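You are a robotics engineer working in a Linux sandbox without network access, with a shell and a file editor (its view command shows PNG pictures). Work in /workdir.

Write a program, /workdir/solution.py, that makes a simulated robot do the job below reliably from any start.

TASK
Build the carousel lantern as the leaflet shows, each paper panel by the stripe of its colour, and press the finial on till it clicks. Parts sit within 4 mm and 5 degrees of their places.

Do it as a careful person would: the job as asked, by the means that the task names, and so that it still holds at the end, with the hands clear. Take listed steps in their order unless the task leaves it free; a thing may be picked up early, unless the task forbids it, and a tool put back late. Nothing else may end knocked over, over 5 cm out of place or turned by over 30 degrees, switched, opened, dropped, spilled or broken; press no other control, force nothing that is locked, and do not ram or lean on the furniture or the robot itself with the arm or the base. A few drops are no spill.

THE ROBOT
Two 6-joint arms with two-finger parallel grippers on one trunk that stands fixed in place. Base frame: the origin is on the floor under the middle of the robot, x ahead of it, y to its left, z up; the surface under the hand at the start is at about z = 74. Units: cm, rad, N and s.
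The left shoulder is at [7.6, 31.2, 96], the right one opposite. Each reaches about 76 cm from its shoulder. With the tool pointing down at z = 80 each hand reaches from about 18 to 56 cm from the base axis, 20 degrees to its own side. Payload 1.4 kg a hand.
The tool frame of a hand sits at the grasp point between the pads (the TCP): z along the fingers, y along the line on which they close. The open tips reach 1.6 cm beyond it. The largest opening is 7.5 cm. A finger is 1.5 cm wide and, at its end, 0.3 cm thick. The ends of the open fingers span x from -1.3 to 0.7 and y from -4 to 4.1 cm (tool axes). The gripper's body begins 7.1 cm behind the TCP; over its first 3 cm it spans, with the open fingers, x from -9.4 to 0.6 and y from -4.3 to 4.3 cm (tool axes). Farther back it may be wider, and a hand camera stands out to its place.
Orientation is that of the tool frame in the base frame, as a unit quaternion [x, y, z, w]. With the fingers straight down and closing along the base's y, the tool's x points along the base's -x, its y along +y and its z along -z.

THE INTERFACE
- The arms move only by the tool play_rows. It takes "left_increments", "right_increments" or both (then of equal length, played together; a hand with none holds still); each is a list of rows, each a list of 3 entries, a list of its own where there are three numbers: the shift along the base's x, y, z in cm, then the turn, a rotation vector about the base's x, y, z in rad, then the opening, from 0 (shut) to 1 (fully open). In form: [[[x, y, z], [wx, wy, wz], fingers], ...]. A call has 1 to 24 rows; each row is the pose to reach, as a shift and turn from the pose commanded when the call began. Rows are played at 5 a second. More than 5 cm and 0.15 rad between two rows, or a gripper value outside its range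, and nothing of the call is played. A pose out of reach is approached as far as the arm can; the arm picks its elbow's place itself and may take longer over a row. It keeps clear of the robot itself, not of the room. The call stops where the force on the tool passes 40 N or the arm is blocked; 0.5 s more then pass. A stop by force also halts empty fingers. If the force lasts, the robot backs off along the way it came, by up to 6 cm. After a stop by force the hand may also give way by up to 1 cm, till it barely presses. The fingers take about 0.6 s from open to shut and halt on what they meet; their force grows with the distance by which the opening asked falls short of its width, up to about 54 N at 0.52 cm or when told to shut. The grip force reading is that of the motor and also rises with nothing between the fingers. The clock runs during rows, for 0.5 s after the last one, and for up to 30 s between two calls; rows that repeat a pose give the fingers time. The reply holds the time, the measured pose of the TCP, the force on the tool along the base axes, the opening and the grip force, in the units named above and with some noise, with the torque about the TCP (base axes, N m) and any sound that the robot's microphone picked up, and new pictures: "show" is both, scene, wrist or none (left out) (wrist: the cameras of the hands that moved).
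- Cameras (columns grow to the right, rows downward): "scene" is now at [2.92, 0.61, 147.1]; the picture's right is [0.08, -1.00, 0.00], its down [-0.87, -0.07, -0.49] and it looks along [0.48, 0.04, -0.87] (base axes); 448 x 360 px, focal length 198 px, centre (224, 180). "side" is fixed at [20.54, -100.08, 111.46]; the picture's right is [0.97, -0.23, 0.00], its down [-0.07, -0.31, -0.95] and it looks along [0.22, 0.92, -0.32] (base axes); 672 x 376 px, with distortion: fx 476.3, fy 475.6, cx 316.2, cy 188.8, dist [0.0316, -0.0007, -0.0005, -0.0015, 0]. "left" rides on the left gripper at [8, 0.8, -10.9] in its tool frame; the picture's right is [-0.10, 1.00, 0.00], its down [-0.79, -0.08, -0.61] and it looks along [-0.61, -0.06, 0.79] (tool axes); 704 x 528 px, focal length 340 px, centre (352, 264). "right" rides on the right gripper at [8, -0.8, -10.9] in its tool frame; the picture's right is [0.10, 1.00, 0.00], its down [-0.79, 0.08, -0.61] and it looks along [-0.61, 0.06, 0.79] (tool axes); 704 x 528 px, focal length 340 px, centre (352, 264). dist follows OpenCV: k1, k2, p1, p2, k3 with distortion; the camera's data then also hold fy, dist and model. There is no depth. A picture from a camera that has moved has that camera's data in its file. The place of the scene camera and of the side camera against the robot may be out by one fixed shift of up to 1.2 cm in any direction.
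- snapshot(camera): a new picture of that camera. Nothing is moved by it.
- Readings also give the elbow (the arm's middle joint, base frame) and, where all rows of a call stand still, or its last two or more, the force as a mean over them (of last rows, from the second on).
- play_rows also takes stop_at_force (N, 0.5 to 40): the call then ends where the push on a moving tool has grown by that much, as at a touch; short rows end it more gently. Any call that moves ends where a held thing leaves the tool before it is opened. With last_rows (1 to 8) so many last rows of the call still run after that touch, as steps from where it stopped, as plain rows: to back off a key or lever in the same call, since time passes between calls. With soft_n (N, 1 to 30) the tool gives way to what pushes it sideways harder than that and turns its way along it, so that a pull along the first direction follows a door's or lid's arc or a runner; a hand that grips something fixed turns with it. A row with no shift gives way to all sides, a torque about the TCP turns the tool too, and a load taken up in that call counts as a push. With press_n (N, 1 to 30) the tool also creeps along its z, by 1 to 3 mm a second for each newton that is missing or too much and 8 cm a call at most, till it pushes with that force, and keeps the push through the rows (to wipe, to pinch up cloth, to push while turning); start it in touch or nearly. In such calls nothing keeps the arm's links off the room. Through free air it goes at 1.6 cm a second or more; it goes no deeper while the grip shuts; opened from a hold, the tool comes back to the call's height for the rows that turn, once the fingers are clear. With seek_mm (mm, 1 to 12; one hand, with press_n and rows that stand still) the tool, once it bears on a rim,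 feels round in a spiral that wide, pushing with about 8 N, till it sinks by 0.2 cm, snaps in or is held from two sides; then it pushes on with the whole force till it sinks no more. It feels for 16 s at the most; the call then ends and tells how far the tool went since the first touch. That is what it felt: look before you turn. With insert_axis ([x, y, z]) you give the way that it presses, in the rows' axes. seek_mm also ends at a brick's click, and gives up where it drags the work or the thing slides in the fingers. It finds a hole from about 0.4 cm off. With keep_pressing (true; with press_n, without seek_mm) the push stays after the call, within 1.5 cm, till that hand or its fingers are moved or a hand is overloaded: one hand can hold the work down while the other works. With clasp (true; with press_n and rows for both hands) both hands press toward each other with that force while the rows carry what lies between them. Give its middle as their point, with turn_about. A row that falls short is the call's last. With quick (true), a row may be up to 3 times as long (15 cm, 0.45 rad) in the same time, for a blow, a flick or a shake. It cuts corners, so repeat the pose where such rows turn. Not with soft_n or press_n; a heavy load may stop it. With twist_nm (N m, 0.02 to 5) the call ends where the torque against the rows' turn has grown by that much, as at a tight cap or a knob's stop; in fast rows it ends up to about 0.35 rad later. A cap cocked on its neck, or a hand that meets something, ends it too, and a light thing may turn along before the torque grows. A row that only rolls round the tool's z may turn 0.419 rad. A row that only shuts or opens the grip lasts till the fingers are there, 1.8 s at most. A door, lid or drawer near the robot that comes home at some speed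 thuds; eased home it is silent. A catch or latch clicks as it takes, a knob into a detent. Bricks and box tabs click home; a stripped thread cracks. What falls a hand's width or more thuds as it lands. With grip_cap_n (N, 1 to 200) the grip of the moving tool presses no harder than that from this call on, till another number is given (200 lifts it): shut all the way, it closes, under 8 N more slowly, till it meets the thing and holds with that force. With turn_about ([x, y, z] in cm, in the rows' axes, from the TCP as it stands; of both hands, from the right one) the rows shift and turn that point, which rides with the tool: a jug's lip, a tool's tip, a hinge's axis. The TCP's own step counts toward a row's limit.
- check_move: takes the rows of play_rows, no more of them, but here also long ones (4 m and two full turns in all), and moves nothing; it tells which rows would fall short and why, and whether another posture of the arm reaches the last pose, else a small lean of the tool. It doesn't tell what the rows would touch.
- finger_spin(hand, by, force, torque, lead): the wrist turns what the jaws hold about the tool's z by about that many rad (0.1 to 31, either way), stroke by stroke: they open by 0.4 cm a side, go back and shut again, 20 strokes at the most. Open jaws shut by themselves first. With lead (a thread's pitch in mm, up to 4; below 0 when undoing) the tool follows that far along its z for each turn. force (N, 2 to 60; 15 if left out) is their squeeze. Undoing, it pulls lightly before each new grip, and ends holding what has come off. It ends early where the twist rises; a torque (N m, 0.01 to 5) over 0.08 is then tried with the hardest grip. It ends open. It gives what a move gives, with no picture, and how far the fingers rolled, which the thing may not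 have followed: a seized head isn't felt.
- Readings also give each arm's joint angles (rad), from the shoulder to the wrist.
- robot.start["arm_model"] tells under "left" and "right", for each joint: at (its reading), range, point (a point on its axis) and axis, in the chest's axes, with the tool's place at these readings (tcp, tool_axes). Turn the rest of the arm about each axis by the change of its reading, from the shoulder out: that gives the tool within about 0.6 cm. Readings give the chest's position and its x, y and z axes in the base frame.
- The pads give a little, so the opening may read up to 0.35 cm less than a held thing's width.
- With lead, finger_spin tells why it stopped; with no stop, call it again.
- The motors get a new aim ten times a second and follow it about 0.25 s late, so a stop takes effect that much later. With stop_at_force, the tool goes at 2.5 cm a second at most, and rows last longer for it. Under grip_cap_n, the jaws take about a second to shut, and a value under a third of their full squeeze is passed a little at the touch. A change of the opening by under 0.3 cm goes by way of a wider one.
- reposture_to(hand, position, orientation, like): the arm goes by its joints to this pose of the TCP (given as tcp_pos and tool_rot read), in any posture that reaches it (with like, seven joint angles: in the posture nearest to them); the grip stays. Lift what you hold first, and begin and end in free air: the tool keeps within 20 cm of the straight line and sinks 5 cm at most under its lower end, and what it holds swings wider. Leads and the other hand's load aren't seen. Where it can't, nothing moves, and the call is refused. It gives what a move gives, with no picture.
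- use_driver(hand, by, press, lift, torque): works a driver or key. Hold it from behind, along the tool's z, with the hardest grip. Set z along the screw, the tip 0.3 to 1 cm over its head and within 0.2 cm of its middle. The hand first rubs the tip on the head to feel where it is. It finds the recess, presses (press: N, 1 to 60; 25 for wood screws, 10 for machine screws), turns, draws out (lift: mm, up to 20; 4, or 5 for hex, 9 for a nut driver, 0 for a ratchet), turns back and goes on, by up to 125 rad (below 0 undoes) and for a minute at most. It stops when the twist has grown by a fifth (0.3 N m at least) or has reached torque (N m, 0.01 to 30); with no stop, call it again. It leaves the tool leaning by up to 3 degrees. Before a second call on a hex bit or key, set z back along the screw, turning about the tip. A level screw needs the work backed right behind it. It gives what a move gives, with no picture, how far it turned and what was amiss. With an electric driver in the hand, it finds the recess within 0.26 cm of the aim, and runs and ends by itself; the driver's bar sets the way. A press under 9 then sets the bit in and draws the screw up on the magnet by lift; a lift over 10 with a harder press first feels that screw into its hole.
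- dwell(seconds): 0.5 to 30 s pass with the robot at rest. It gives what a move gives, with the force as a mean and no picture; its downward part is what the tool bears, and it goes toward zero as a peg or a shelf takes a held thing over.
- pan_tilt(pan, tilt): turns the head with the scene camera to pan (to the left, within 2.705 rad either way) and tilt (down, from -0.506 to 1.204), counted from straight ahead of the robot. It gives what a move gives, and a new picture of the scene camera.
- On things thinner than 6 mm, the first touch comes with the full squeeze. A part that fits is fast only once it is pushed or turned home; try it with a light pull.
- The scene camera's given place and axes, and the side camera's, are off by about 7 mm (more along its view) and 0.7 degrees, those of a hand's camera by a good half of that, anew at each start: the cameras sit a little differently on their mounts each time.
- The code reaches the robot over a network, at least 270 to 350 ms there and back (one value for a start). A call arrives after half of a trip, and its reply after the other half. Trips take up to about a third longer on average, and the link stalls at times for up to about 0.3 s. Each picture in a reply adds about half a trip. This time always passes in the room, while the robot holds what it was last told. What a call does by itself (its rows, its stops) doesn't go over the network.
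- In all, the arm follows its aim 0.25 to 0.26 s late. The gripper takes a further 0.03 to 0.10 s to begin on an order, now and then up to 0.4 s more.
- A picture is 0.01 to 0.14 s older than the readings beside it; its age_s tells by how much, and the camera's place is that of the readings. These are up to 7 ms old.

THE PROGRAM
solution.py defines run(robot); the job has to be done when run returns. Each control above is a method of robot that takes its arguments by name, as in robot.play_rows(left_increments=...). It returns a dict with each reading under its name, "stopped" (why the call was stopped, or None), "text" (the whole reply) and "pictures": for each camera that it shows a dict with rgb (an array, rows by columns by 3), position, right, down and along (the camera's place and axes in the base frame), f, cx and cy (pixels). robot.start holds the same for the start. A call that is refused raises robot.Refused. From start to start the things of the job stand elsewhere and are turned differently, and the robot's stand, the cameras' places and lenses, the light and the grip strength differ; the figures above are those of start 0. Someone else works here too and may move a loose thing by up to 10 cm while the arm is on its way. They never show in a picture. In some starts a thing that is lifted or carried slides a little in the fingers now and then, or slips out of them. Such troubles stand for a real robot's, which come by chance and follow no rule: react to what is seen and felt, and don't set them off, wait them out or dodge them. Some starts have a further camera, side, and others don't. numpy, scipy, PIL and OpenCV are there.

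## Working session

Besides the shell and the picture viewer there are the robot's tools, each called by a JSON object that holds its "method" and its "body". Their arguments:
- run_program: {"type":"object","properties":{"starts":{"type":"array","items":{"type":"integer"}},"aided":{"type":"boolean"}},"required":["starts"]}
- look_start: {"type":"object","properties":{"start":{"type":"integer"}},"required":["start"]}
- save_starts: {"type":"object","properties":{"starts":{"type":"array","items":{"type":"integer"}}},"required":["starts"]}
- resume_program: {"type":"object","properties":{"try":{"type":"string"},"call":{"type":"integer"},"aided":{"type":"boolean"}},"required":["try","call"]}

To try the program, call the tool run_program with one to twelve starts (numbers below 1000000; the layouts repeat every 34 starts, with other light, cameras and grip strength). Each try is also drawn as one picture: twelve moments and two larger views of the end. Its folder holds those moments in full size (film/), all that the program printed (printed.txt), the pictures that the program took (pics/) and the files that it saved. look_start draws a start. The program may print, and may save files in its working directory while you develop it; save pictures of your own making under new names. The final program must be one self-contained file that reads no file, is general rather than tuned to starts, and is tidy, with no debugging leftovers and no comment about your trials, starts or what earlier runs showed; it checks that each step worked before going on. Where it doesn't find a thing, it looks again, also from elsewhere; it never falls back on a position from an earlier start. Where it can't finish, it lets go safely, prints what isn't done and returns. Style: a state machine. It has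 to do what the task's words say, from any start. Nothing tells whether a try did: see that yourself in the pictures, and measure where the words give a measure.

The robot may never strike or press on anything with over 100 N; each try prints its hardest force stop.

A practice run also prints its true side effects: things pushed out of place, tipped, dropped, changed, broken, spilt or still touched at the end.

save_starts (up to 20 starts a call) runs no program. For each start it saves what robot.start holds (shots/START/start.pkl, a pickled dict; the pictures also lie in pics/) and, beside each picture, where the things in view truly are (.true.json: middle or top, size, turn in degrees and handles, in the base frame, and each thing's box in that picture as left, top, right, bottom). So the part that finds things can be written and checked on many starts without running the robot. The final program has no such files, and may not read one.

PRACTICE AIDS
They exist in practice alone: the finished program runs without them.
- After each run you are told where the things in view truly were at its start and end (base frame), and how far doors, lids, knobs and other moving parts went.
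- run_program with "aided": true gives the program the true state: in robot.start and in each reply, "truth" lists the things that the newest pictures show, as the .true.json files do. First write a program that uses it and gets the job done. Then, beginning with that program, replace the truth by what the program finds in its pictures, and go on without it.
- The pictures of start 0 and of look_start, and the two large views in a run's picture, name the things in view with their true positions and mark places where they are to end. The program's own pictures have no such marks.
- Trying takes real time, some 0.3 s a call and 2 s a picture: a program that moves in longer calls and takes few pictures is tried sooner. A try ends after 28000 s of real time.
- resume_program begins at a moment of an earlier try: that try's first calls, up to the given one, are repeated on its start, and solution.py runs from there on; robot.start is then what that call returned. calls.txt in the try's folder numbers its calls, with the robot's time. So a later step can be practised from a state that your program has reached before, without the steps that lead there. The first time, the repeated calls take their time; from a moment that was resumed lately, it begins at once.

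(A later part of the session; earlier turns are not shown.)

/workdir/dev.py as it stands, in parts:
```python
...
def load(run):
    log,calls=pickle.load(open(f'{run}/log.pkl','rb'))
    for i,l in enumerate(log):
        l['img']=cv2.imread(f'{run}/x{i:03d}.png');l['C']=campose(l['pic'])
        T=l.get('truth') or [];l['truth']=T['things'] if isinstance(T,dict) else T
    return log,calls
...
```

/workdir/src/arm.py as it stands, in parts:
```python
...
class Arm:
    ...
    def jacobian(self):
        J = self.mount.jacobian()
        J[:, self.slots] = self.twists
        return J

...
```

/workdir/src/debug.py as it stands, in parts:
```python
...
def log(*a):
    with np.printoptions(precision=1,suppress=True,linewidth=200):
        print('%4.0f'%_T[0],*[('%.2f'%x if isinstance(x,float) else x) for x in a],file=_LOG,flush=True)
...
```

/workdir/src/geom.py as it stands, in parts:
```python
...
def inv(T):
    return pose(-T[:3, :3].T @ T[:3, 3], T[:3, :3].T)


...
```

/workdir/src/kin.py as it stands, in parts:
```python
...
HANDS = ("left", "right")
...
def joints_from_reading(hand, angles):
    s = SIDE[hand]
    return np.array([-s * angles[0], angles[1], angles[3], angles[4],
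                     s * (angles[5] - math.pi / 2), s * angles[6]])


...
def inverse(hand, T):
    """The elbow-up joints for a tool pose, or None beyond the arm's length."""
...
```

```bash
cd /workdir; cat > t14.py <<'EOF'
exec(open('off.py').read())
f=lambda v:' '.join('%5.1f'%x for x in v*1e3)
D=[pickle.load(open(p,'rb')) for p in sorted(glob.glob('runs/011*/log.pkl'))]
for d in D:
    for i in range(2):
        print('q',d[0]['after'][i])
        for kind in range(4):
            E=np.array([l['seqs'][i][-1]-l['after'][i] for l in d if l['tag']==('dither',kind)])
            print('  dither',kind,'|'.join(f(e) for e in E))
rows={}
for d in D:
    for l in d:
        if l['tag'][0]=='pulse':
            for i in range(2): rows.setdefault(l['tag'],[]).append(l['after'][i]-l['before'][i])
for t,v in rows.items():
    v=np.array(v);js=list(t[2]);o=[j for j in range(6) if j not in js]
    print(t[1],js,'%5.2f'%t[3],'|',f(v[:,js[0]]),'|',f(v[:,js[1]]),'| others rms',f(np.sqrt((v[:,o]**2).mean(0))))
EOF
python t14.py
```

```text
q [-0.421 -0.024  1.988  0.728  0.05   0.096]
  dither 0  -1.7   2.3  -1.7   2.0   1.0  -4.3|  3.4   3.1  -6.9   6.3   4.4   2.9|  0.3  -0.2  -4.9   7.1  -0.8   4.0
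  dither 1  -5.1  -1.5  -5.8   2.2  -1.9  -2.4|  1.1   0.6  -4.0  -5.2  -2.0   1.8|  0.5  -2.8  -3.8  -4.2   2.9  -0.5
  dither 2  -2.1  -2.8  -3.4  -1.3  -0.5  -0.1| -3.4  -3.9  -6.9   1.4   1.6   2.2|  0.5  -0.4   0.7  -4.3   0.9  -0.9
  dither 3  -1.3   0.8  -0.9  -2.1  -0.1  -2.4| -0.3  -2.2  -3.9   4.2   0.3  -1.0| -0.3  -2.7  -1.8  -1.7   1.8   1.9
q [ 0.384  0.098  1.808  0.706 -0.03  -0.058]
  dither 0   0.1   5.8  -5.6  -0.9  -1.5   2.1| -2.9  -1.7  -2.7   1.5   5.6   3.3| -2.6  -2.3  -9.3   5.0   0.3   1.3
  dither 1   0.1   0.7   1.0   0.6   5.8   0.8|  5.0  -9.5   1.9  -0.5   2.1  -1.3|  2.9  -3.9  -0.2  -1.9  -6.6   1.2
  dither 2   0.5  -0.9  -9.5   2.3  -1.0  -2.6|  1.1  -3.6   1.7  -2.8  -4.6  -1.9| -0.5  -3.6  -1.8   1.3  -1.5   1.8
  dither 3  -2.0  -6.3   1.3  -1.7   1.4  -0.6|  0.9  -2.7  -5.1   1.2   1.4   0.1| -1.3  -2.4  -2.4  -2.8   1.3  -0.7
q [-0.378  0.14   1.74   0.777  0.031  0.056]
  dither 0  -1.5   9.0  -3.0  -7.2   3.9   1.2|  0.8   1.2  -4.7   2.8  -5.2  -2.0|  1.5  -4.0   0.7  -6.1   4.4   3.1
  dither 1   2.4   6.6  -7.5  -1.5  -4.0  -5.0|  0.8  -6.7  -5.4  -0.3  -6.8  -1.6|  0.1  -7.0  -1.5  -6.8  -3.6  -5.5
  dither 2   1.6  -6.2  -2.9   2.0  -3.4  -1.5| -2.8   2.5  -1.4   3.1   0.0   2.1|  0.9   3.2  -6.8   0.8  -0.8  -3.9
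  dither 3  -1.3  -0.7  -6.4   1.8  -0.1   0.6| -0.3  -1.6  -1.3   3.6   0.7  -0.0| -0.6  -0.1   0.4  -3.8  -0.1  -2.7
q [ 0.342  0.351  1.48   0.958  0.    -0.033]
  dither 0  -1.1   6.9 -12.8   8.0   6.2   2.7|  1.1   2.7   0.3   1.6  -5.5  -8.2| -3.0   5.8 -10.7   5.0   0.3  -3.1
  dither 1  -0.6  -5.7  -5.9   2.6   1.3   3.9|  2.1  -4.7   0.7  -2.0  -1.7  -2.5| -0.4  -2.0  -1.3  -1.4   0.3   1.4
  dither 2   0.5  -4.4   0.8  -4.5   0.8   0.8| -3.0  -3.2  -1.7  -1.0   4.4   0.6| -1.5  -1.0  -0.2  -5.0   1.6   0.3
  dither 3  -1.7  -6.1   5.5  -4.9   0.2  -1.9|  0.2  -2.7  -1.7  -1.0   2.5  -2.4| -1.2  -4.3  -4.4   1.5   1.6  -1.3
q [-0.335  0.386  1.43   1.009  0.009  0.03 ]
  dither 0  -0.8   8.5  -5.6  -2.1   4.4   1.8|  0.8   2.6 -11.5  -3.9   4.8  -6.7| -2.9  -6.9  -2.2   2.3  -3.2  -6.3
  dither 1   0.4   3.0  -6.4   0.8   0.1  -4.0| -1.0   2.1  -2.1   1.8   3.5   3.5| -1.5   1.7  -6.3  -1.1   3.8   2.5
  dither 2  -0.1  -4.7  -1.9  -3.3  -0.6  -0.3| -0.1  -5.0  -1.5  -0.6  -0.1   3.2|  0.3  -0.3  -4.3  -0.4  -0.5  -1.1
  dither 3   1.8  -3.6  -1.2  -3.1  -0.6  -1.3|  0.7  -2.2  -3.3  -1.1  -1.4  -1.5| -0.2  -4.9  -4.4  -1.1   0.8  -0.2
q [ 0.374  0.133  1.794  0.731 -0.022 -0.047]
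  dither 0   0.8  -6.0  -5.5   1.8   2.6   1.7|  2.7  -4.9 -11.4   0.5  -0.6  -2.0|  1.2  -6.7   5.1   1.9   2.9  -4.2
  dither 1  -2.7  -2.0   0.1  -5.8   5.3  -2.6| -2.5   0.8  -0.8  -4.3   0.7   2.1| -1.1   2.5  -7.0  -4.8   3.8  -1.5
  dither 2   0.0   0.7   0.3  -0.9  -0.9  -4.7| -1.3  -0.5  -4.8   0.6   1.7   1.0| -0.6  -5.8  -1.6  -0.3   0.4  -0.5
  dither 3  -1.1  -2.0  -5.2   1.3  -0.6  -2.5| -0.5  -1.7  -2.7   0.7   1.2  -1.1| -1.1  -4.8  -1.2   1.2   0.7  -0.7
1 [0, 2]  1.00 |  -0.3  -1.7   2.0  -1.0   0.6  -0.5 |   0.3   0.1   0.4   1.7   0.2  -0.8 | others rms   0.5   0.6   1.1   0.4
1 [0, 2]  1.30 |   0.3  -0.9  -1.8   0.3   0.8  -1.2 |  -0.0   2.7   2.3   6.3   9.6   1.5 | others rms   0.4   0.4   0.4   0.2
1 [0, 2]  1.60 |  -0.3   1.9  -1.5  -2.3   0.1   0.1 |   6.3   7.0   3.6   5.3   0.4   0.2 | others rms   0.3   0.4   0.7   0.4
1 [0, 2]  1.90 |   0.4  -2.1   1.1   0.1   0.7  -0.1 |   5.4   7.7   7.1   7.7  11.9   5.9 | others rms   0.7   0.4   0.5   0.4
1 [0, 2]  2.20 |  -0.7   0.3   1.1   0.2   1.1   1.3 |  14.0  14.4   5.5  17.3  12.6   7.6 | others rms   0.7   0.1   0.4   0.3
1 [0, 2]  2.50 |   0.6   0.1  -1.8   1.0   1.0   2.2 |   8.9   7.9   7.2  13.7  10.6  10.5 | others rms   0.2   0.4   0.7   0.2
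1 [0, 2]  2.80 |   0.6  -0.1   2.1   0.4   2.4   3.0 |   6.2  12.2  14.9  12.1  17.3  18.4 | others rms   0.3   0.8   0.3   0.4
1 [0, 2] -1.00 |  -1.0   0.1   0.3   0.5   0.2   1.0 |  -0.5  -0.5  -2.0  -3.1  -1.5  -1.9 | others rms   0.4   0.4   0.4   0.4
1 [0, 2] -1.30 |   1.5   1.5  -2.7  -2.0   0.0   1.0 |  -0.1   0.0  -0.0  -0.0   0.0  -0.1 | others rms   0.3   0.3   0.5   0.4
1 [0, 2] -1.60 |  -0.6   0.7  -2.0   0.5  -0.2  -0.2 |  -0.8  -0.5   1.0  -8.0  -1.0  -0.1 | others rms   0.5   0.8   0.3   0.7
1 [0, 2] -1.90 |   0.1  -0.5  -0.5   0.1   0.2   1.9 |   0.0  -0.2  -0.4  -2.1  -0.8   0.1 | others rms   0.4   0.2   0.7   0.6
1 [0, 2] -2.20 |  -0.7  -1.2   1.3   1.6  -0.6  -0.1 |  -1.3  -7.3  -3.9  -9.3  -2.9  -5.8 | others rms   0.3   0.4   0.5   0.6
1 [0, 2] -2.50 |   0.5  -3.5  -2.0   0.2  -1.5  -2.4 |  -8.7 -13.3  -9.0 -11.9  -0.8  -7.4 | others rms   0.4   0.4   0.7   0.4
1 [0, 2] -2.80 |  -1.9  -1.9  -5.8  -2.5  -1.0  -2.7 | -10.7  -7.4 -13.8 -17.4 -12.5  -8.6 | others rms   0.5   0.2   0.5   0.4
1 [3, 4]  1.00 |   0.0  -0.2  -0.4   2.0   0.3   0.2 |  -0.1  -0.2   0.2  -0.7   0.3  -0.9 | others rms   1.1   0.5   0.8   0.3
1 [3, 4]  1.30 |   0.0   0.3   0.2  -0.1   2.2  -0.4 |   0.0   2.5   0.7   0.7  -0.4   0.1 | others rms   0.7   0.2   0.3   0.2
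1 [3, 4]  1.60 |   2.1   1.5   1.8   1.9   1.9   3.1 |  -0.1   1.8   0.6   0.4   1.7   0.0 | others rms   1.0   0.2   0.4   0.6
1 [3, 4]  1.90 |   4.8   3.1   1.1   0.9   1.4   4.0 |  -0.1   1.0   3.1  -0.2   0.2   0.4 | others rms   0.7   0.3   0.6   0.3
1 [3, 4]  2.20 |   6.6   7.1   2.5  10.5   2.6   4.9 |   1.1   2.7   3.2   3.0   1.8   3.2 | others rms   0.6   0.4   0.8   0.5
1 [3, 4]  2.50 |   8.5   5.4   5.0  11.0   6.3   3.5 |   2.0   1.8   4.8   2.7   1.7   3.5 | others rms   0.7   0.6   0.6   0.7
1 [3, 4]  2.80 |   6.0   9.6   8.9  12.4   8.0  11.4 |   4.8   3.9   6.4   2.8   5.4   5.2 | others rms   0.8   0.4   0.3   0.6
1 [3, 4] -1.00 |   0.1  -1.8   0.1   0.1  -0.6  -0.4 |   0.7  -0.0  -0.4  -0.0   0.5  -0.5 | others rms   1.1   0.2   0.3   0.4
1 [3, 4] -1.30 |   0.2  -0.2   0.2   0.0  -2.8  -0.1 |  -0.0  -1.2   0.8   0.0  -0.3   0.1 | others rms   0.9   0.1   0.2   0.3
1 [3, 4] -1.60 |   0.0  -2.3  -0.5   0.0  -2.1  -0.1 |   0.0  -0.3  -0.5  -0.1  -0.4  -0.1 | others rms   0.5   0.3   0.1   0.4
1 [3, 4] -1.90 |  -4.4  -1.2   0.1  -1.7  -3.2   0.0 |  -3.1  -2.0  -0.2  -1.5  -2.8  -0.1 | others rms   1.1   0.1   0.3   0.4
1 [3, 4] -2.20 |  -5.0  -2.2  -3.1  -6.7  -7.8  -2.1 |  -2.1  -1.0  -1.7  -3.9  -1.5  -0.2 | others rms   1.1   0.3   0.2   0.8
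1 [3, 4] -2.50 |  -4.8  -6.6  -5.6  -4.7  -5.0  -5.0 |  -2.7  -3.7  -1.9  -5.0  -4.4  -1.6 | others rms   1.5   0.3   0.3   0.6
1 [3, 4] -2.80 |  -9.4 -11.2  -5.6  -5.9  -8.3  -7.0 |  -5.9  -1.4  -2.1  -4.3  -6.3  -2.4 | others rms   2.0   0.4   0.4   0.4
1 [1, 5]  1.00 |   0.5   0.0   0.1   0.2   0.1   0.2 |   0.6   0.8   1.6   0.7  -0.1  -0.2 | others rms   1.1   0.1   0.2   0.5
1 [1, 5]  1.30 |  -0.2  -0.1   0.0   0.1  -0.2  -0.6 |   0.0   0.1  -0.3   0.1   0.2   0.1 | others rms   0.4   0.1   0.2   0.2
1 [1, 5]  1.60 |  -0.2   0.6  -0.2   0.0   0.2   0.0 |   0.0   2.5   0.7  -0.1   0.1   0.2 | others rms   0.4   0.1   0.3   0.2
1 [1, 5]  1.90 |   3.5   7.0   4.5   0.5   2.8   7.8 |   2.0   4.6   2.0   1.2  -0.3   1.5 | others rms   1.4   0.3   0.3   0.3
1 [1, 5]  2.20 |   5.1   6.6   3.1   3.7   7.7   5.8 |  -0.1   0.2  -0.4   2.0   2.1   4.0 | others rms   1.6   0.3   0.6   0.4
1 [1, 5]  2.50 |  10.4  13.5   7.5   8.3   6.6  12.8 |   2.0   2.0   3.2   0.9   2.7   4.0 | others rms   0.9   0.5   0.2   0.4
1 [1, 5]  2.80 |  14.9  12.8  16.7   4.6  14.7  16.9 |   4.3   2.0   3.7   1.8   2.5   3.3 | others rms   1.3   0.8   0.6   0.4
1 [1, 5] -1.00 |  -6.0  -0.3  -0.4   0.0   0.1   0.5 |  -1.7   0.3   1.4  -0.6  -0.1   0.2 | others rms   1.2   0.7   0.8   0.5
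1 [1, 5] -1.30 |  -7.0  -1.2  -0.2   0.4   0.4  -1.6 |   0.3   0.1   0.5  -1.5  -0.1  -0.1 | others rms   1.2   0.5   0.4   0.5
1 [1, 5] -1.60 |  -9.5  -2.1  -5.2  -0.3   0.1  -0.6 |  -0.5  -0.6  -0.2   0.5  -0.6  -0.4 | others rms   1.1   0.5   0.4   0.6
1 [1, 5] -1.90 |  -9.4  -3.3  -6.8  -6.0  -2.9  -6.6 |   0.6  -1.2  -0.7  -3.6   0.0   0.5 | others rms   0.9   0.4   0.4   0.4
1 [1, 5] -2.20 | -15.7  -6.8 -12.4  -9.5  -4.6 -11.3 |  -3.5  -3.7  -0.3  -3.0  -1.9  -2.4 | others rms   1.1   0.6   0.7   0.5
1 [1, 5] -2.50 | -20.0  -7.0 -17.2 -16.0  -9.1 -15.3 |  -3.8  -3.9  -0.5  -2.2  -3.0  -1.7 | others rms   0.5   0.7   0.6   0.8
1 [1, 5] -2.80 | -21.7  -9.0 -27.4 -21.3 -12.1 -20.6 |  -3.3  -2.6  -2.0  -3.4  -1.6  -2.9 | others rms   1.3   0.5   0.5   1.1
3 [0, 2]  0.80 |   0.6  -1.4   0.0  -1.7   0.1  -0.3 |   1.4   0.0  -0.5   0.7  -0.3  -0.4 | others rms   2.4   0.4   0.9   0.3
3 [0, 2]  0.95 |   0.8  -0.1   0.8  -0.2  -0.8   0.3 |   3.6   0.3   1.4  11.9   6.1   0.2 | others rms   0.2   0.3   0.1   0.3
3 [0, 2]  1.10 |   0.7   0.0   1.7   0.3   1.9   0.6 |   5.2   8.3  11.8   8.5  13.2   6.5 | others rms   0.6   0.6   0.9   0.4
3 [0, 2]  1.25 |   0.5   0.9   1.5  -0.2   0.4   0.1 |   7.6   3.5  17.6  15.8   5.3   1.3 | others rms   0.6   0.6   0.8   0.5
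3 [0, 2]  1.40 |   0.5  -0.8   0.6   0.4  -0.5   1.3 |   7.9   0.2  12.1   7.1   7.5   3.7 | others rms   0.4   0.3   0.3   0.4
3 [0, 2]  1.55 |  -1.6  -0.5   3.2  -0.4   1.7   0.6 |  14.6   8.9  11.9   4.0  15.5   8.5 | others rms   0.4   0.3   0.4   0.4
3 [0, 2]  1.70 |   1.1  -0.4   0.2   1.8   0.1   0.7 |  15.7  10.1  14.6  17.9  14.9  15.4 | others rms   0.4   0.5   0.5   0.4
3 [0, 2] -0.80 |   0.6  -0.5  -0.0   1.5  -0.1   0.6 |  -1.7 -11.4  -0.6   0.0  -0.2  -0.6 | others rms   0.4   0.4   0.6   0.8
3 [0, 2] -0.95 |   0.2  -0.2  -1.0  -0.7  -0.1   0.7 |   0.2  -1.8   0.6  -0.3  -0.7  -0.3 | others rms   0.4   0.3   0.3   0.7
3 [0, 2] -1.10 |  -0.6  -1.4  -4.5   0.0  -0.2  -1.7 |  -1.7  -7.0  -0.9  -1.5  -2.5  -0.2 | others rms   0.2   0.5   0.5   1.4
3 [0, 2] -1.25 |   1.0  -1.0  -2.3  -2.4  -0.1   0.3 |  -0.1  -6.9  -4.2 -12.6  -3.1  -6.8 | others rms   0.3   0.5   0.6   0.9
3 [0, 2] -1.40 |  -0.4   0.0  -3.3  -5.6  -3.1   0.2 |  -0.2  -6.4   0.6   0.1  -0.3  -6.4 | others rms   0.3   0.3   0.5   0.4
3 [0, 2] -1.55 |  -2.8   0.5  -2.2  -5.8  -3.3  -2.4 |  -0.7  -5.7  -4.4  -4.7  -1.3  -7.8 | others rms   0.3   0.6   0.5   0.8
3 [0, 2] -1.70 |  -3.8  -2.4  -1.4  -3.9  -2.8  -3.4 |  -9.5 -12.7 -12.4 -12.3 -10.8 -10.4 | others rms   0.2   0.5   0.9   0.3
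3 [3, 4]  0.80 |   0.8   2.0   0.2   0.1   3.9   0.8 |  -0.1   0.1   1.8  -0.6   1.6  -2.3 | others rms   1.4   0.4   1.7   0.4
3 [3, 4]  0.95 |   0.2  -0.2   0.2   0.3   2.7  -0.1 |  -0.1   0.0   1.5   0.2  -0.4   1.8 | others rms   1.4   0.3   0.2   0.5
3 [3, 4]  1.10 |   0.0   0.4  -0.2   5.8   2.1  -0.1 |   0.3   0.8   0.6   3.0   0.2   0.0 | others rms   0.4   0.3   1.5   0.3
3 [3, 4]  1.25 |   8.7   5.4   4.0   5.1   3.2   1.2 |   1.5   3.2   3.4   2.8   1.7   5.7 | others rms   1.1   0.5   0.4   0.5
3 [3, 4]  1.40 |  10.5   6.4   7.0   4.8   4.1  10.2 |   0.0   3.2   2.6   2.6   1.7   1.0 | others rms   1.3   0.4   0.3   0.5
3 [3, 4]  1.55 |  11.7  11.4   2.9  -0.1   2.9   1.4 |   0.1   1.9   2.9   3.0   1.4   5.6 | others rms   1.3   0.4   0.4   0.8
3 [3, 4]  1.70 |  13.1   5.2   3.8  13.5   9.1   9.3 |   1.1   4.0   3.2   6.9   2.2   7.1 | others rms   1.8   0.3   0.3   0.8
3 [3, 4] -0.80 |   0.0  -0.0   0.4   0.2  -0.4   0.0 |   0.0  -0.3  -1.0   0.1  -0.0  -0.3 | others rms   1.1   0.2   0.3   0.7
3 [3, 4] -0.95 |  -0.5  -0.1  -0.0   0.5   0.0   0.1 |   0.1   0.0   0.2  -0.1   0.0   0.0 | others rms   1.0   0.4   0.2   0.4
3 [3, 4] -1.10 |   0.4  -0.2  -7.3  -0.5  -7.2   0.1 |  -0.9  -0.9  -0.1   0.0  -1.2   0.0 | others rms   0.4   0.7   0.5   0.4
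3 [3, 4] -1.25 |  -2.1  -7.4  -2.1  -8.6  -6.2  -3.0 |   0.1   1.0   0.5   0.1  -0.5  -0.1 | others rms   1.1   0.5   0.4   0.3
3 [3, 4] -1.40 | -11.3  -4.4  -3.9  -9.0  -5.7  -3.4 |  -4.0  -6.4   0.1   0.5   0.4  -1.5 | others rms   0.7   0.4   0.6   0.7
3 [3, 4] -1.55 | -11.5  -4.8  -1.3  -3.2  -5.1  -3.5 |  -2.7  -2.9  -0.2   0.3  -1.8  -0.4 | others rms   1.1   0.5   0.4   0.9
3 [3, 4] -1.70 |  -9.9 -14.4 -12.4  -0.1 -10.5  -0.8 |  -2.5  -5.8  -5.9  -2.3  -6.3  -0.2 | others rms   0.7   0.3   0.4   0.6
3 [1, 5]  0.80 |   0.2   0.5   0.3   0.6   0.3   0.0 |   1.4   3.4   2.2   0.4  -0.1   1.6 | others rms   0.7   0.4   0.3   0.7
3 [1, 5]  0.95 |   1.0   0.2  -0.1  -0.1   0.2  -0.2 |   1.0   3.1  -0.2   0.1  -0.0   0.0 | others rms   1.0   0.3   0.4   0.3
3 [1, 5]  1.10 |   1.4   1.5   0.1   1.9   0.5   4.6 |  -0.2   1.9   2.0  -0.6  -0.2  -0.8 | others rms   0.9   0.5   0.4   0.4
3 [1, 5]  1.25 |   3.5   3.4  -0.1   1.8   0.1   4.3 |   2.7   3.9   2.2   0.6  -0.0   1.7 | others rms   0.7   0.2   0.3   0.6
3 [1, 5]  1.40 |  10.3   3.9  -0.6   1.7   9.9   3.6 |   0.6   2.7   2.8  -0.0   0.3   1.9 | others rms   1.1   0.5   0.4   0.7
3 [1, 5]  1.55 |   8.5  14.0   7.7   5.0  10.6  16.0 |   9.0   2.9   4.8   0.0   5.3   4.1 | others rms   1.3   0.4   0.6   1.0
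3 [1, 5]  1.70 |  11.4  15.2   7.4   5.1   8.5  17.2 |  11.1   2.9   6.7   7.2   5.7   9.0 | others rms   0.8   3.6   0.9   1.0
3 [1, 5] -0.80 |  -3.7   0.8  -0.1   0.4  -0.0   0.3 |   0.4  -3.0   0.7   0.7   1.7   0.5 | others rms   1.3   3.0   0.9   1.0
3 [1, 5] -0.95 |  -9.0  -0.4  -4.8  -0.5  -0.3   0.5 |   0.7  -1.6   0.3  -0.3  -0.1  -2.1 | others rms   0.9   0.6   0.4   0.4
3 [1, 5] -1.10 | -12.7  -2.5  -4.3  -5.2  -0.2  -8.0 |  -0.2  -5.2  -0.3  -0.4  -0.8  -0.4 | others rms   0.9   0.4   0.1   0.3
3 [1, 5] -1.25 | -13.1  -6.5  -0.8  -8.7  -0.1  -7.0 |  -0.9  -3.4   0.3  -0.3  -0.0   0.5 | others rms   0.6   0.4   0.4   0.5
3 [1, 5] -1.40 | -15.9  -4.0 -17.3  -0.7  -0.4  -7.6 |   0.6  -2.8  -0.4  -3.6   0.1  -0.6 | others rms   1.3   0.7   1.0   0.5
3 [1, 5] -1.55 | -23.2 -10.3 -18.2  -5.0  -9.1  -8.1 |  -0.6  -0.1  -0.1  -1.4   0.1  -2.1 | others rms   1.1   0.7   0.6   0.5
3 [1, 5] -1.70 | -19.2 -15.3 -24.1 -16.7  -9.0 -18.1 |  -2.2  -1.3  -0.3  -4.8  -2.8  -2.3 | others rms   1.5   0.9   0.7   0.9
```

```bash
cd /workdir; cat > t15.py <<'EOF'
exec(open('off.py').read())
D=[pickle.load(open(p,'rb')) for p in sorted(glob.glob('runs/011*/log.pkl'))]
for d in D:
    for i,h in enumerate(HANDS):
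        X=[];Y=[]
        for l in d:
            q=l['after'][i];J=jacobian(h,q);J[:3]*=.01;M=np.linalg.inv(J.T)[:3]*(l['seqs'][i][-1]-q)
            X.append(np.hstack([M,np.eye(3)]));Y.append(l['F'][i])
        X=np.vstack(X);Y=np.concatenate(Y);k=np.linalg.lstsq(X,Y,rcond=None)[0];print(h,k.round(1),(X@k-Y).std().round(2),Y.std().round(2))
EOF
python t15.py; grep -E ">>|lined" runs/010_start16/log.txt | head -70
```

```text
left [  5.7 -30.7 -42.2   9.8  20.9   3.2   0.5  -0.2  -0. ] 0.87 1.15
right [  1.  -36.1 -42.7  -1.4 -16.6 -10.8  -0.5  -0.2  -0.2] 0.97 1.19
left [ 23.1 -40.2 -50.4   3.4  20.1 -19.9   0.7  -0.1   0.3] 1.01 1.42
right [ 23.6 -21.6 -23.7   8.3  37.5 -12.2   0.   -0.1  -0.2] 1.46 1.57
left [ -1.6 -27.  -27.1   2.3  11.7   0.2  -0.5   0.1  -0.2] 1.04 1.19
right [ 19.1 -23.6 -45.6   0.1   9.5 -12.5  -0.1   0.   -0.2] 0.88 1.11
  97   lined mm[0.5 0.4 -2.6] deg[-0.0 -0.3 -0.1]
 104   lined mm[0.9 -0.7 -0.1] deg[-0.2 -0.2 1.6]
 107   lined mm[-0.3 0.1 -0.1] deg[0.1 0.1 1.6]
 111 >> A tea light 1 mm[-0.8 -0.8 -3.6] deg[-0.4 0.5 0.1] F [-1.7 -3.5  4.2] hand mm[-0.0 0.0 0.2] deg[0.0 -0.0 -0.0]
 113 >> seat tea light 1 mm[-0.3 -0.9 -3.5] deg[-0.2 0.1 -0.1] F [-1.2 -2.2  1.9] hand mm[0.0 0.0 0.2] deg[0.0 -0.0 -0.0]
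 119 >> DONE tea light 1 mm[-0.1 -0.6 1.4] deg[0.9 0.6 -0.1]
 161   lined mm[1.6 -2.0 0.1] deg[-0.0 -0.2 0.2]
 166   lined mm[0.6 -0.8 -0.6] deg[0.3 0.1 -0.8]
 170   lined mm[1.0 -0.9 -1.2] deg[0.3 0.1 -1.1]
 173   lined mm[0.4 -0.3 -1.2] deg[0.5 0.2 -2.1]
 176 >> A tea light 2 mm[-1.2 0.2 -3.0] deg[0.2 0.2 0.0] F [-5.1  6.   3.2] hand mm[-0.0 -0.0 -0.0] deg[-0.0 0.0 0.0]
 181   lined mm[-0.0 -0.9 -4.7] deg[-0.2 0.0 0.3]
 188   lined mm[0.9 -0.9 -1.2] deg[-0.4 -0.5 6.6]
 191   lined mm[1.2 -1.5 -1.0] deg[-0.5 -0.4 5.7]
 194   lined mm[0.5 -1.0 -0.5] deg[-0.2 -0.2 4.6]
 199 >> A tea light 2 mm[-0.9 -0.5 -3.0] deg[0.0 0.5 0.2] F [ 0.7 -0.6  4.4] hand mm[0.0 -0.0 -0.0] deg[0.0 0.0 0.0]
 202 >> seat tea light 2 mm[0.0 0.8 -3.1] deg[0.4 0.3 -0.0] F [-4.4  4.1  1.8] hand mm[-0.0 -0.0 0.0] deg[0.0 0.0 -0.0]
 207 >> DONE tea light 2 mm[0.2 0.9 1.3] deg[0.2 0.2 -0.1]
 246   lined mm[-0.3 0.6 -1.2] deg[0.3 -0.0 -0.3]
 253   lined mm[-0.5 -1.8 -1.5] deg[-0.7 0.1 1.1]
 258   lined mm[0.0 -0.8 0.7] deg[-0.3 -0.0 1.1]
 262   lined mm[0.5 -0.8 1.6] deg[-0.2 0.8 1.0]
 272 >> A spindle mm[0.5 -1.7 -0.3] deg[-0.5 -0.5 0.4] F [-0.9  0.9  6.2] hand mm[-0.1 -0.0 -0.0] deg[-0.0 0.0 0.0]
 276   lined mm[-1.2 0.3 0.8] deg[0.1 0.2 -0.1]
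 282   lined mm[0.7 -1.2 -0.9] deg[-0.2 -0.1 -0.5]
 286   lined mm[0.1 -0.9 -1.3] deg[-0.1 0.1 -0.7]
 294   lined mm[0.2 -0.4 -1.4] deg[0.2 0.0 -1.2]
 303 >> A spindle mm[1.3 -0.1 -0.3] deg[-0.1 -0.2 0.2] F [0.1 1.2 6.3] hand mm[-0.0 0.0 -0.0] deg[-0.0 0.0 -0.0]
 307   lined mm[0.4 -0.8 0.5] deg[0.1 0.0 -0.0]
 311   lined mm[-0.4 -1.2 0.1] deg[-0.1 0.2 0.3]
 316   lined mm[-0.5 -1.0 -0.1] deg[-0.1 0.2 0.1]
 323   lined mm[-0.8 -1.3 -0.3] deg[-0.2 0.2 0.3]
 329 >> A spindle mm[-0.8 -0.3 -7.5] deg[-0.1 0.2 0.3] F [-0.5 -0.1  2.1] hand mm[0.0 -0.0 -0.1] deg[-0.0 -0.0 -0.0]
 334   lined mm[-0.2 -2.0 0.2] deg[-0.1 -0.0 -0.1]
 337   lined mm[-0.2 -0.5 0.8] deg[0.7 -0.1 -1.6]
 346 >> B spindle mm[0.1 0.2 -6.9] deg[-1.4 -1.1 0.1] F [ 5.8 -2.3 -1.2] hand mm[0.2 -0.0 -0.3] deg[-0.0 -0.1 -0.0]
 350   lined mm[0.0 -0.4 -0.6] deg[-0.4 -0.2 -0.0]
 358 >> B spindle mm[-0.0 0.4 -6.2] deg[-1.4 -1.2 -0.1] F [ 5.9 -1.9 -2.1] hand mm[0.0 -0.0 -0.2] deg[-0.0 -0.0 0.0]
 362   lined mm[-0.4 -0.4 1.6] deg[0.1 -0.2 -0.0]
 365   lined mm[-0.7 -1.0 1.1] deg[-0.1 -0.2 -0.4]
 373   lined mm[-1.2 -1.0 0.3] deg[-0.0 -0.3 -0.8]
 377   lined mm[0.4 -0.6 1.2] deg[0.2 -0.7 -1.5]
 386 >> B spindle mm[0.4 0.1 -6.2] deg[-1.3 -1.1 -0.0] F [ 5.3 -3.5 -2.4] hand mm[0.3 -0.0 -0.4] deg[-0.0 -0.1 -0.0]
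 390   lined mm[0.6 0.8 2.5] deg[0.3 -0.1 -0.3]
 395   lined mm[0.3 -0.4 0.4] deg[-0.1 -0.0 -0.3]
 402   lined mm[0.2 -1.2 0.1] deg[-0.4 -0.1 -0.1]
 410   lined mm[-0.8 -0.7 -0.3] deg[-0.1 0.2 -0.3]
 436 >> C spindle mm[4.3 -0.0 -1.6] deg[2.7 -3.5 -1.3] F [-0.1  0.5  9.6] hand mm[-0.0 0.0 0.0] deg[0.0 0.0 0.0]
 441   lined mm[4.1 -0.2 -4.0] deg[0.4 -0.6 -0.5]
 448   lined mm[-4.1 -6.0 -3.7] deg[-1.2 1.2 5.0]
 456   lined mm[-3.3 -5.8 -3.6] deg[1.4 0.5 1.1]
 463   lined mm[-1.8 -4.9 -2.8] deg[3.0 -0.5 1.0]
 473 >> A spindle mm[-1.5 -5.4 -1.3] deg[-1.3 -1.0 0.6] F [-5.3  3.5  9.4] hand mm[-0.1 -0.0 -0.0] deg[-0.0 0.0 -0.0]
 478   lined mm[-9.3 -12.3 -4.2] deg[-2.6 0.9 0.8]
 485   lined mm[-1.4 -1.3 -0.3] deg[1.0 -1.3 -1.2]
 493   lined mm[-2.0 -3.0 -0.9] deg[2.6 -1.6 -3.7]
 500   lined mm[-0.3 -2.4 -0.1] deg[2.3 -2.1 -1.3]
 516 >> B spindle mm[-2.2 -3.7 -1.3] deg[-1.7 -1.2 0.7] F [ 4.6 -1.4  4.7] hand mm[-0.1 -0.0 0.0] deg[-0.0 -0.0 -0.0]
 520   lined mm[-2.2 1.9 0.7] deg[0.6 0.9 0.3]
 528   lined mm[-1.5 -5.2 -1.3] deg[1.9 0.0 -4.1]
 535   lined mm[-0.3 -2.3 -0.3] deg[3.7 -0.5 -4.6]
 542   lined mm[-0.6 -3.5 -1.1] deg[4.9 -0.8 -5.3]
 554 >> A spindle mm[-1.1 -6.0 -1.2] deg[-1.4 -1.0 0.8] F [-4.8  3.5  9.2] hand mm[0.1 -0.0 0.1] deg[-0.0 -0.0 0.0]
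 558   lined mm[-4.7 -13.3 -4.4] deg[-2.7 0.3 -0.1]
 563   lined mm[-0.5 -1.0 0.1] deg[0.5 -0.7 -0.7]
 570   lined mm[-1.0 -1.7 0.7] deg[1.2 -0.8 -1.7]
 577   lined mm[-1.2 -2.0 1.6] deg[2.2 -1.0 -3.0]
 593 >> B spindle mm[-0.6 -4.9 -1.3] deg[-1.9 -1.8 0.9] F [ 3.6 -0.6  4.8] hand mm[-0.0 0.0 -0.0] deg[-0.0 -0.0 -0.0]
 597   lined mm[-2.8 0.2 -0.3] deg[0.2 0.9 0.6]
 603   lined mm[0.3 -1.0 2.0] deg[0.6 -0.1 -0.9]
```

```bash
cd /workdir; head -c 600 runs/010_start16/calls.txt; python - <<'EOF'
import pickle
lg,calls=pickle.load(open('runs/008_start0/log.pkl','rb'))
print(lg[0].keys(),len(calls));c=calls[len(calls)//2];print(type(c), str(c)[:1500])
EOF
```

```text
1 3.2 s play_rows
2 8.1 s play_rows
3 9.5 s pan_tilt
4 10.1 s snapshot
5 15.7 s play_rows
6 16.1 s snapshot
7 19.8 s play_rows
8 20.1 s snapshot
9 24.2 s play_rows
10 24.6 s snapshot
11 28.8 s play_rows
12 34.4 s play_rows
13 34.8 s snapshot
14 38.5 s play_rows
15 38.9 s snapshot
16 43.1 s play_rows
17 43.5 s snapshot
18 48.0 s play_rows
19 51.2 s play_rows
20 51.6 s snapshot
21 55.8 s play_rows
22 57.2 s play_rows
23 62.9 s play_rows
24 64.4 s play_rows
25 64.8 s snapshot
26 67.4 s play_rows
27 67.7 s snapshot
28 69.4 s play_rows
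29 70.9 s play_rows
30 72.4 s play_rows
31 73.8 s play_rows
32 dict_keys(['tag', 'cam', 'cmd', 'call', 'pic', 'read', 'truth']) 55
<class 'dict'> {'h': 'right', 'Ts': [array([[-8.39844525e-01, -4.24702280e-01,  3.38066780e-01,
         3.86169863e+01],
       [-3.93776011e-01,  9.05332937e-01,  1.59099735e-01,
        -1.25755205e+01],
       [-3.73633011e-01,  4.96453518e-04, -9.27576480e-01,
         8.75140843e+01],
       [ 0.00000000e+00,  0.00000000e+00,  0.00000000e+00,
         1.00000000e+00]])], 'read': {'stopped': None, 'text': "t: 44.1\nleft_tcp_pos: [25.69, 47.11, 96.58]\nleft_tool_rot: [-0.004, 1.0, 0.002, -0.002]\nleft_contact_force: [0.0, -0.2, 0.3]\nleft_wrist_torque: [0.0, 0.02, -0.01]\nleft_opening: 7.5\nleft_grasp_force: 0.0\nleft_joint angles: [-0.616, 0.091, 0.0, 1.787, 1.264, 1.576, -0.609]\nleft_elbow: [9.76, 32.49, 122.36]\nright_tcp_pos: [38.35, -12.24, 87.03]\nright_tool_rot: [-0.225, 0.958, 0.044, 0.172]\nright_contact_force: [4.1, 3.0, -0.9]\nright_wrist_torque: [0.0, 0.08, 0.08]\nright_opening: 7.51\nright_grasp_force: 0.0\nright_joint angles: [0.501, 0.291, 0.0, 1.936, 0.559, 1.578, 0.04]\nright_elbow: [14.24, -25.44, 121.29]\nright joints allow a turn about the tool's z of: [2.094, -2.094]\nchest position: [-0.03, -0.01, 95.99]\nchest axes: [[1.0, 0.0, 0.0], [0.0, 1.0, 0.0], [0.0, 0.0, 1.0]]\nhead pan, tilt: [0.08, 1.063]", 't': 44.1, 'left_tcp_pos': [25.69, 47.11, 96.58], 'left_tool_rot': [-0.004, 1.0, 0.002, -0.002], 'left_contact_force': [0.0, -0.2, 0.3], 'left_wrist_torque': [0.0, 0.02, -0.01], 'left_opening': 7.5, 'left_grasp_force': 0.0, 'left_joint angles': [-0.616, 0.091, 0.0, 1.
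```

```bash
cd /workdir; cat > t16.py <<'EOF'
exec(open('off.py').read())
for run in ('008_start0','008_start2'):
    lg,calls=pickle.load(open(f'runs/{run}/log.pkl','rb'));X=[];Y=[]
    for c in calls:
        h=c['h'];r=c['read'];q=joints_from_reading(h,r[h+'_joint angles']);a=inverse(h,c['Ts'][-1]);J=jacobian(h,q);J[:3]*=.01
        X.append(a-q);Y.append(J.T@np.r_[r[h+'_contact_force'],r[h+'_wrist_torque']])
    X=np.array(X);Y=np.array(Y)
    for j in range(6):
        k=np.polyfit(X[:,j],Y[:,j],1);print(run,j,k,(np.polyval(k,X[:,j])-Y[:,j]).std().round(3),Y[:,j].std().round(3))
EOF
python t16.py
```

```text
008_start0 0 [-42.785  -0.028] 0.167 0.32
008_start0 1 [17.463  0.172] 0.377 0.49
008_start0 2 [-118.509    0.32 ] 0.52 1.63
008_start0 3 [83.928  0.468] 0.431 1.112
008_start0 4 [-14.515  -0.   ] 0.095 0.173
008_start0 5 [-0.573 -0.005] 0.029 0.03
008_start2 0 [-57.301   0.05 ] 0.217 0.339
008_start2 1 [17.86   0.111] 0.465 0.578
008_start2 2 [-127.406    0.097] 0.459 1.708
008_start2 3 [87.519  0.231] 0.511 1.189
008_start2 4 [-13.303  -0.004] 0.085 0.165
008_start2 5 [ 3.882 -0.005] 0.039 0.052
```

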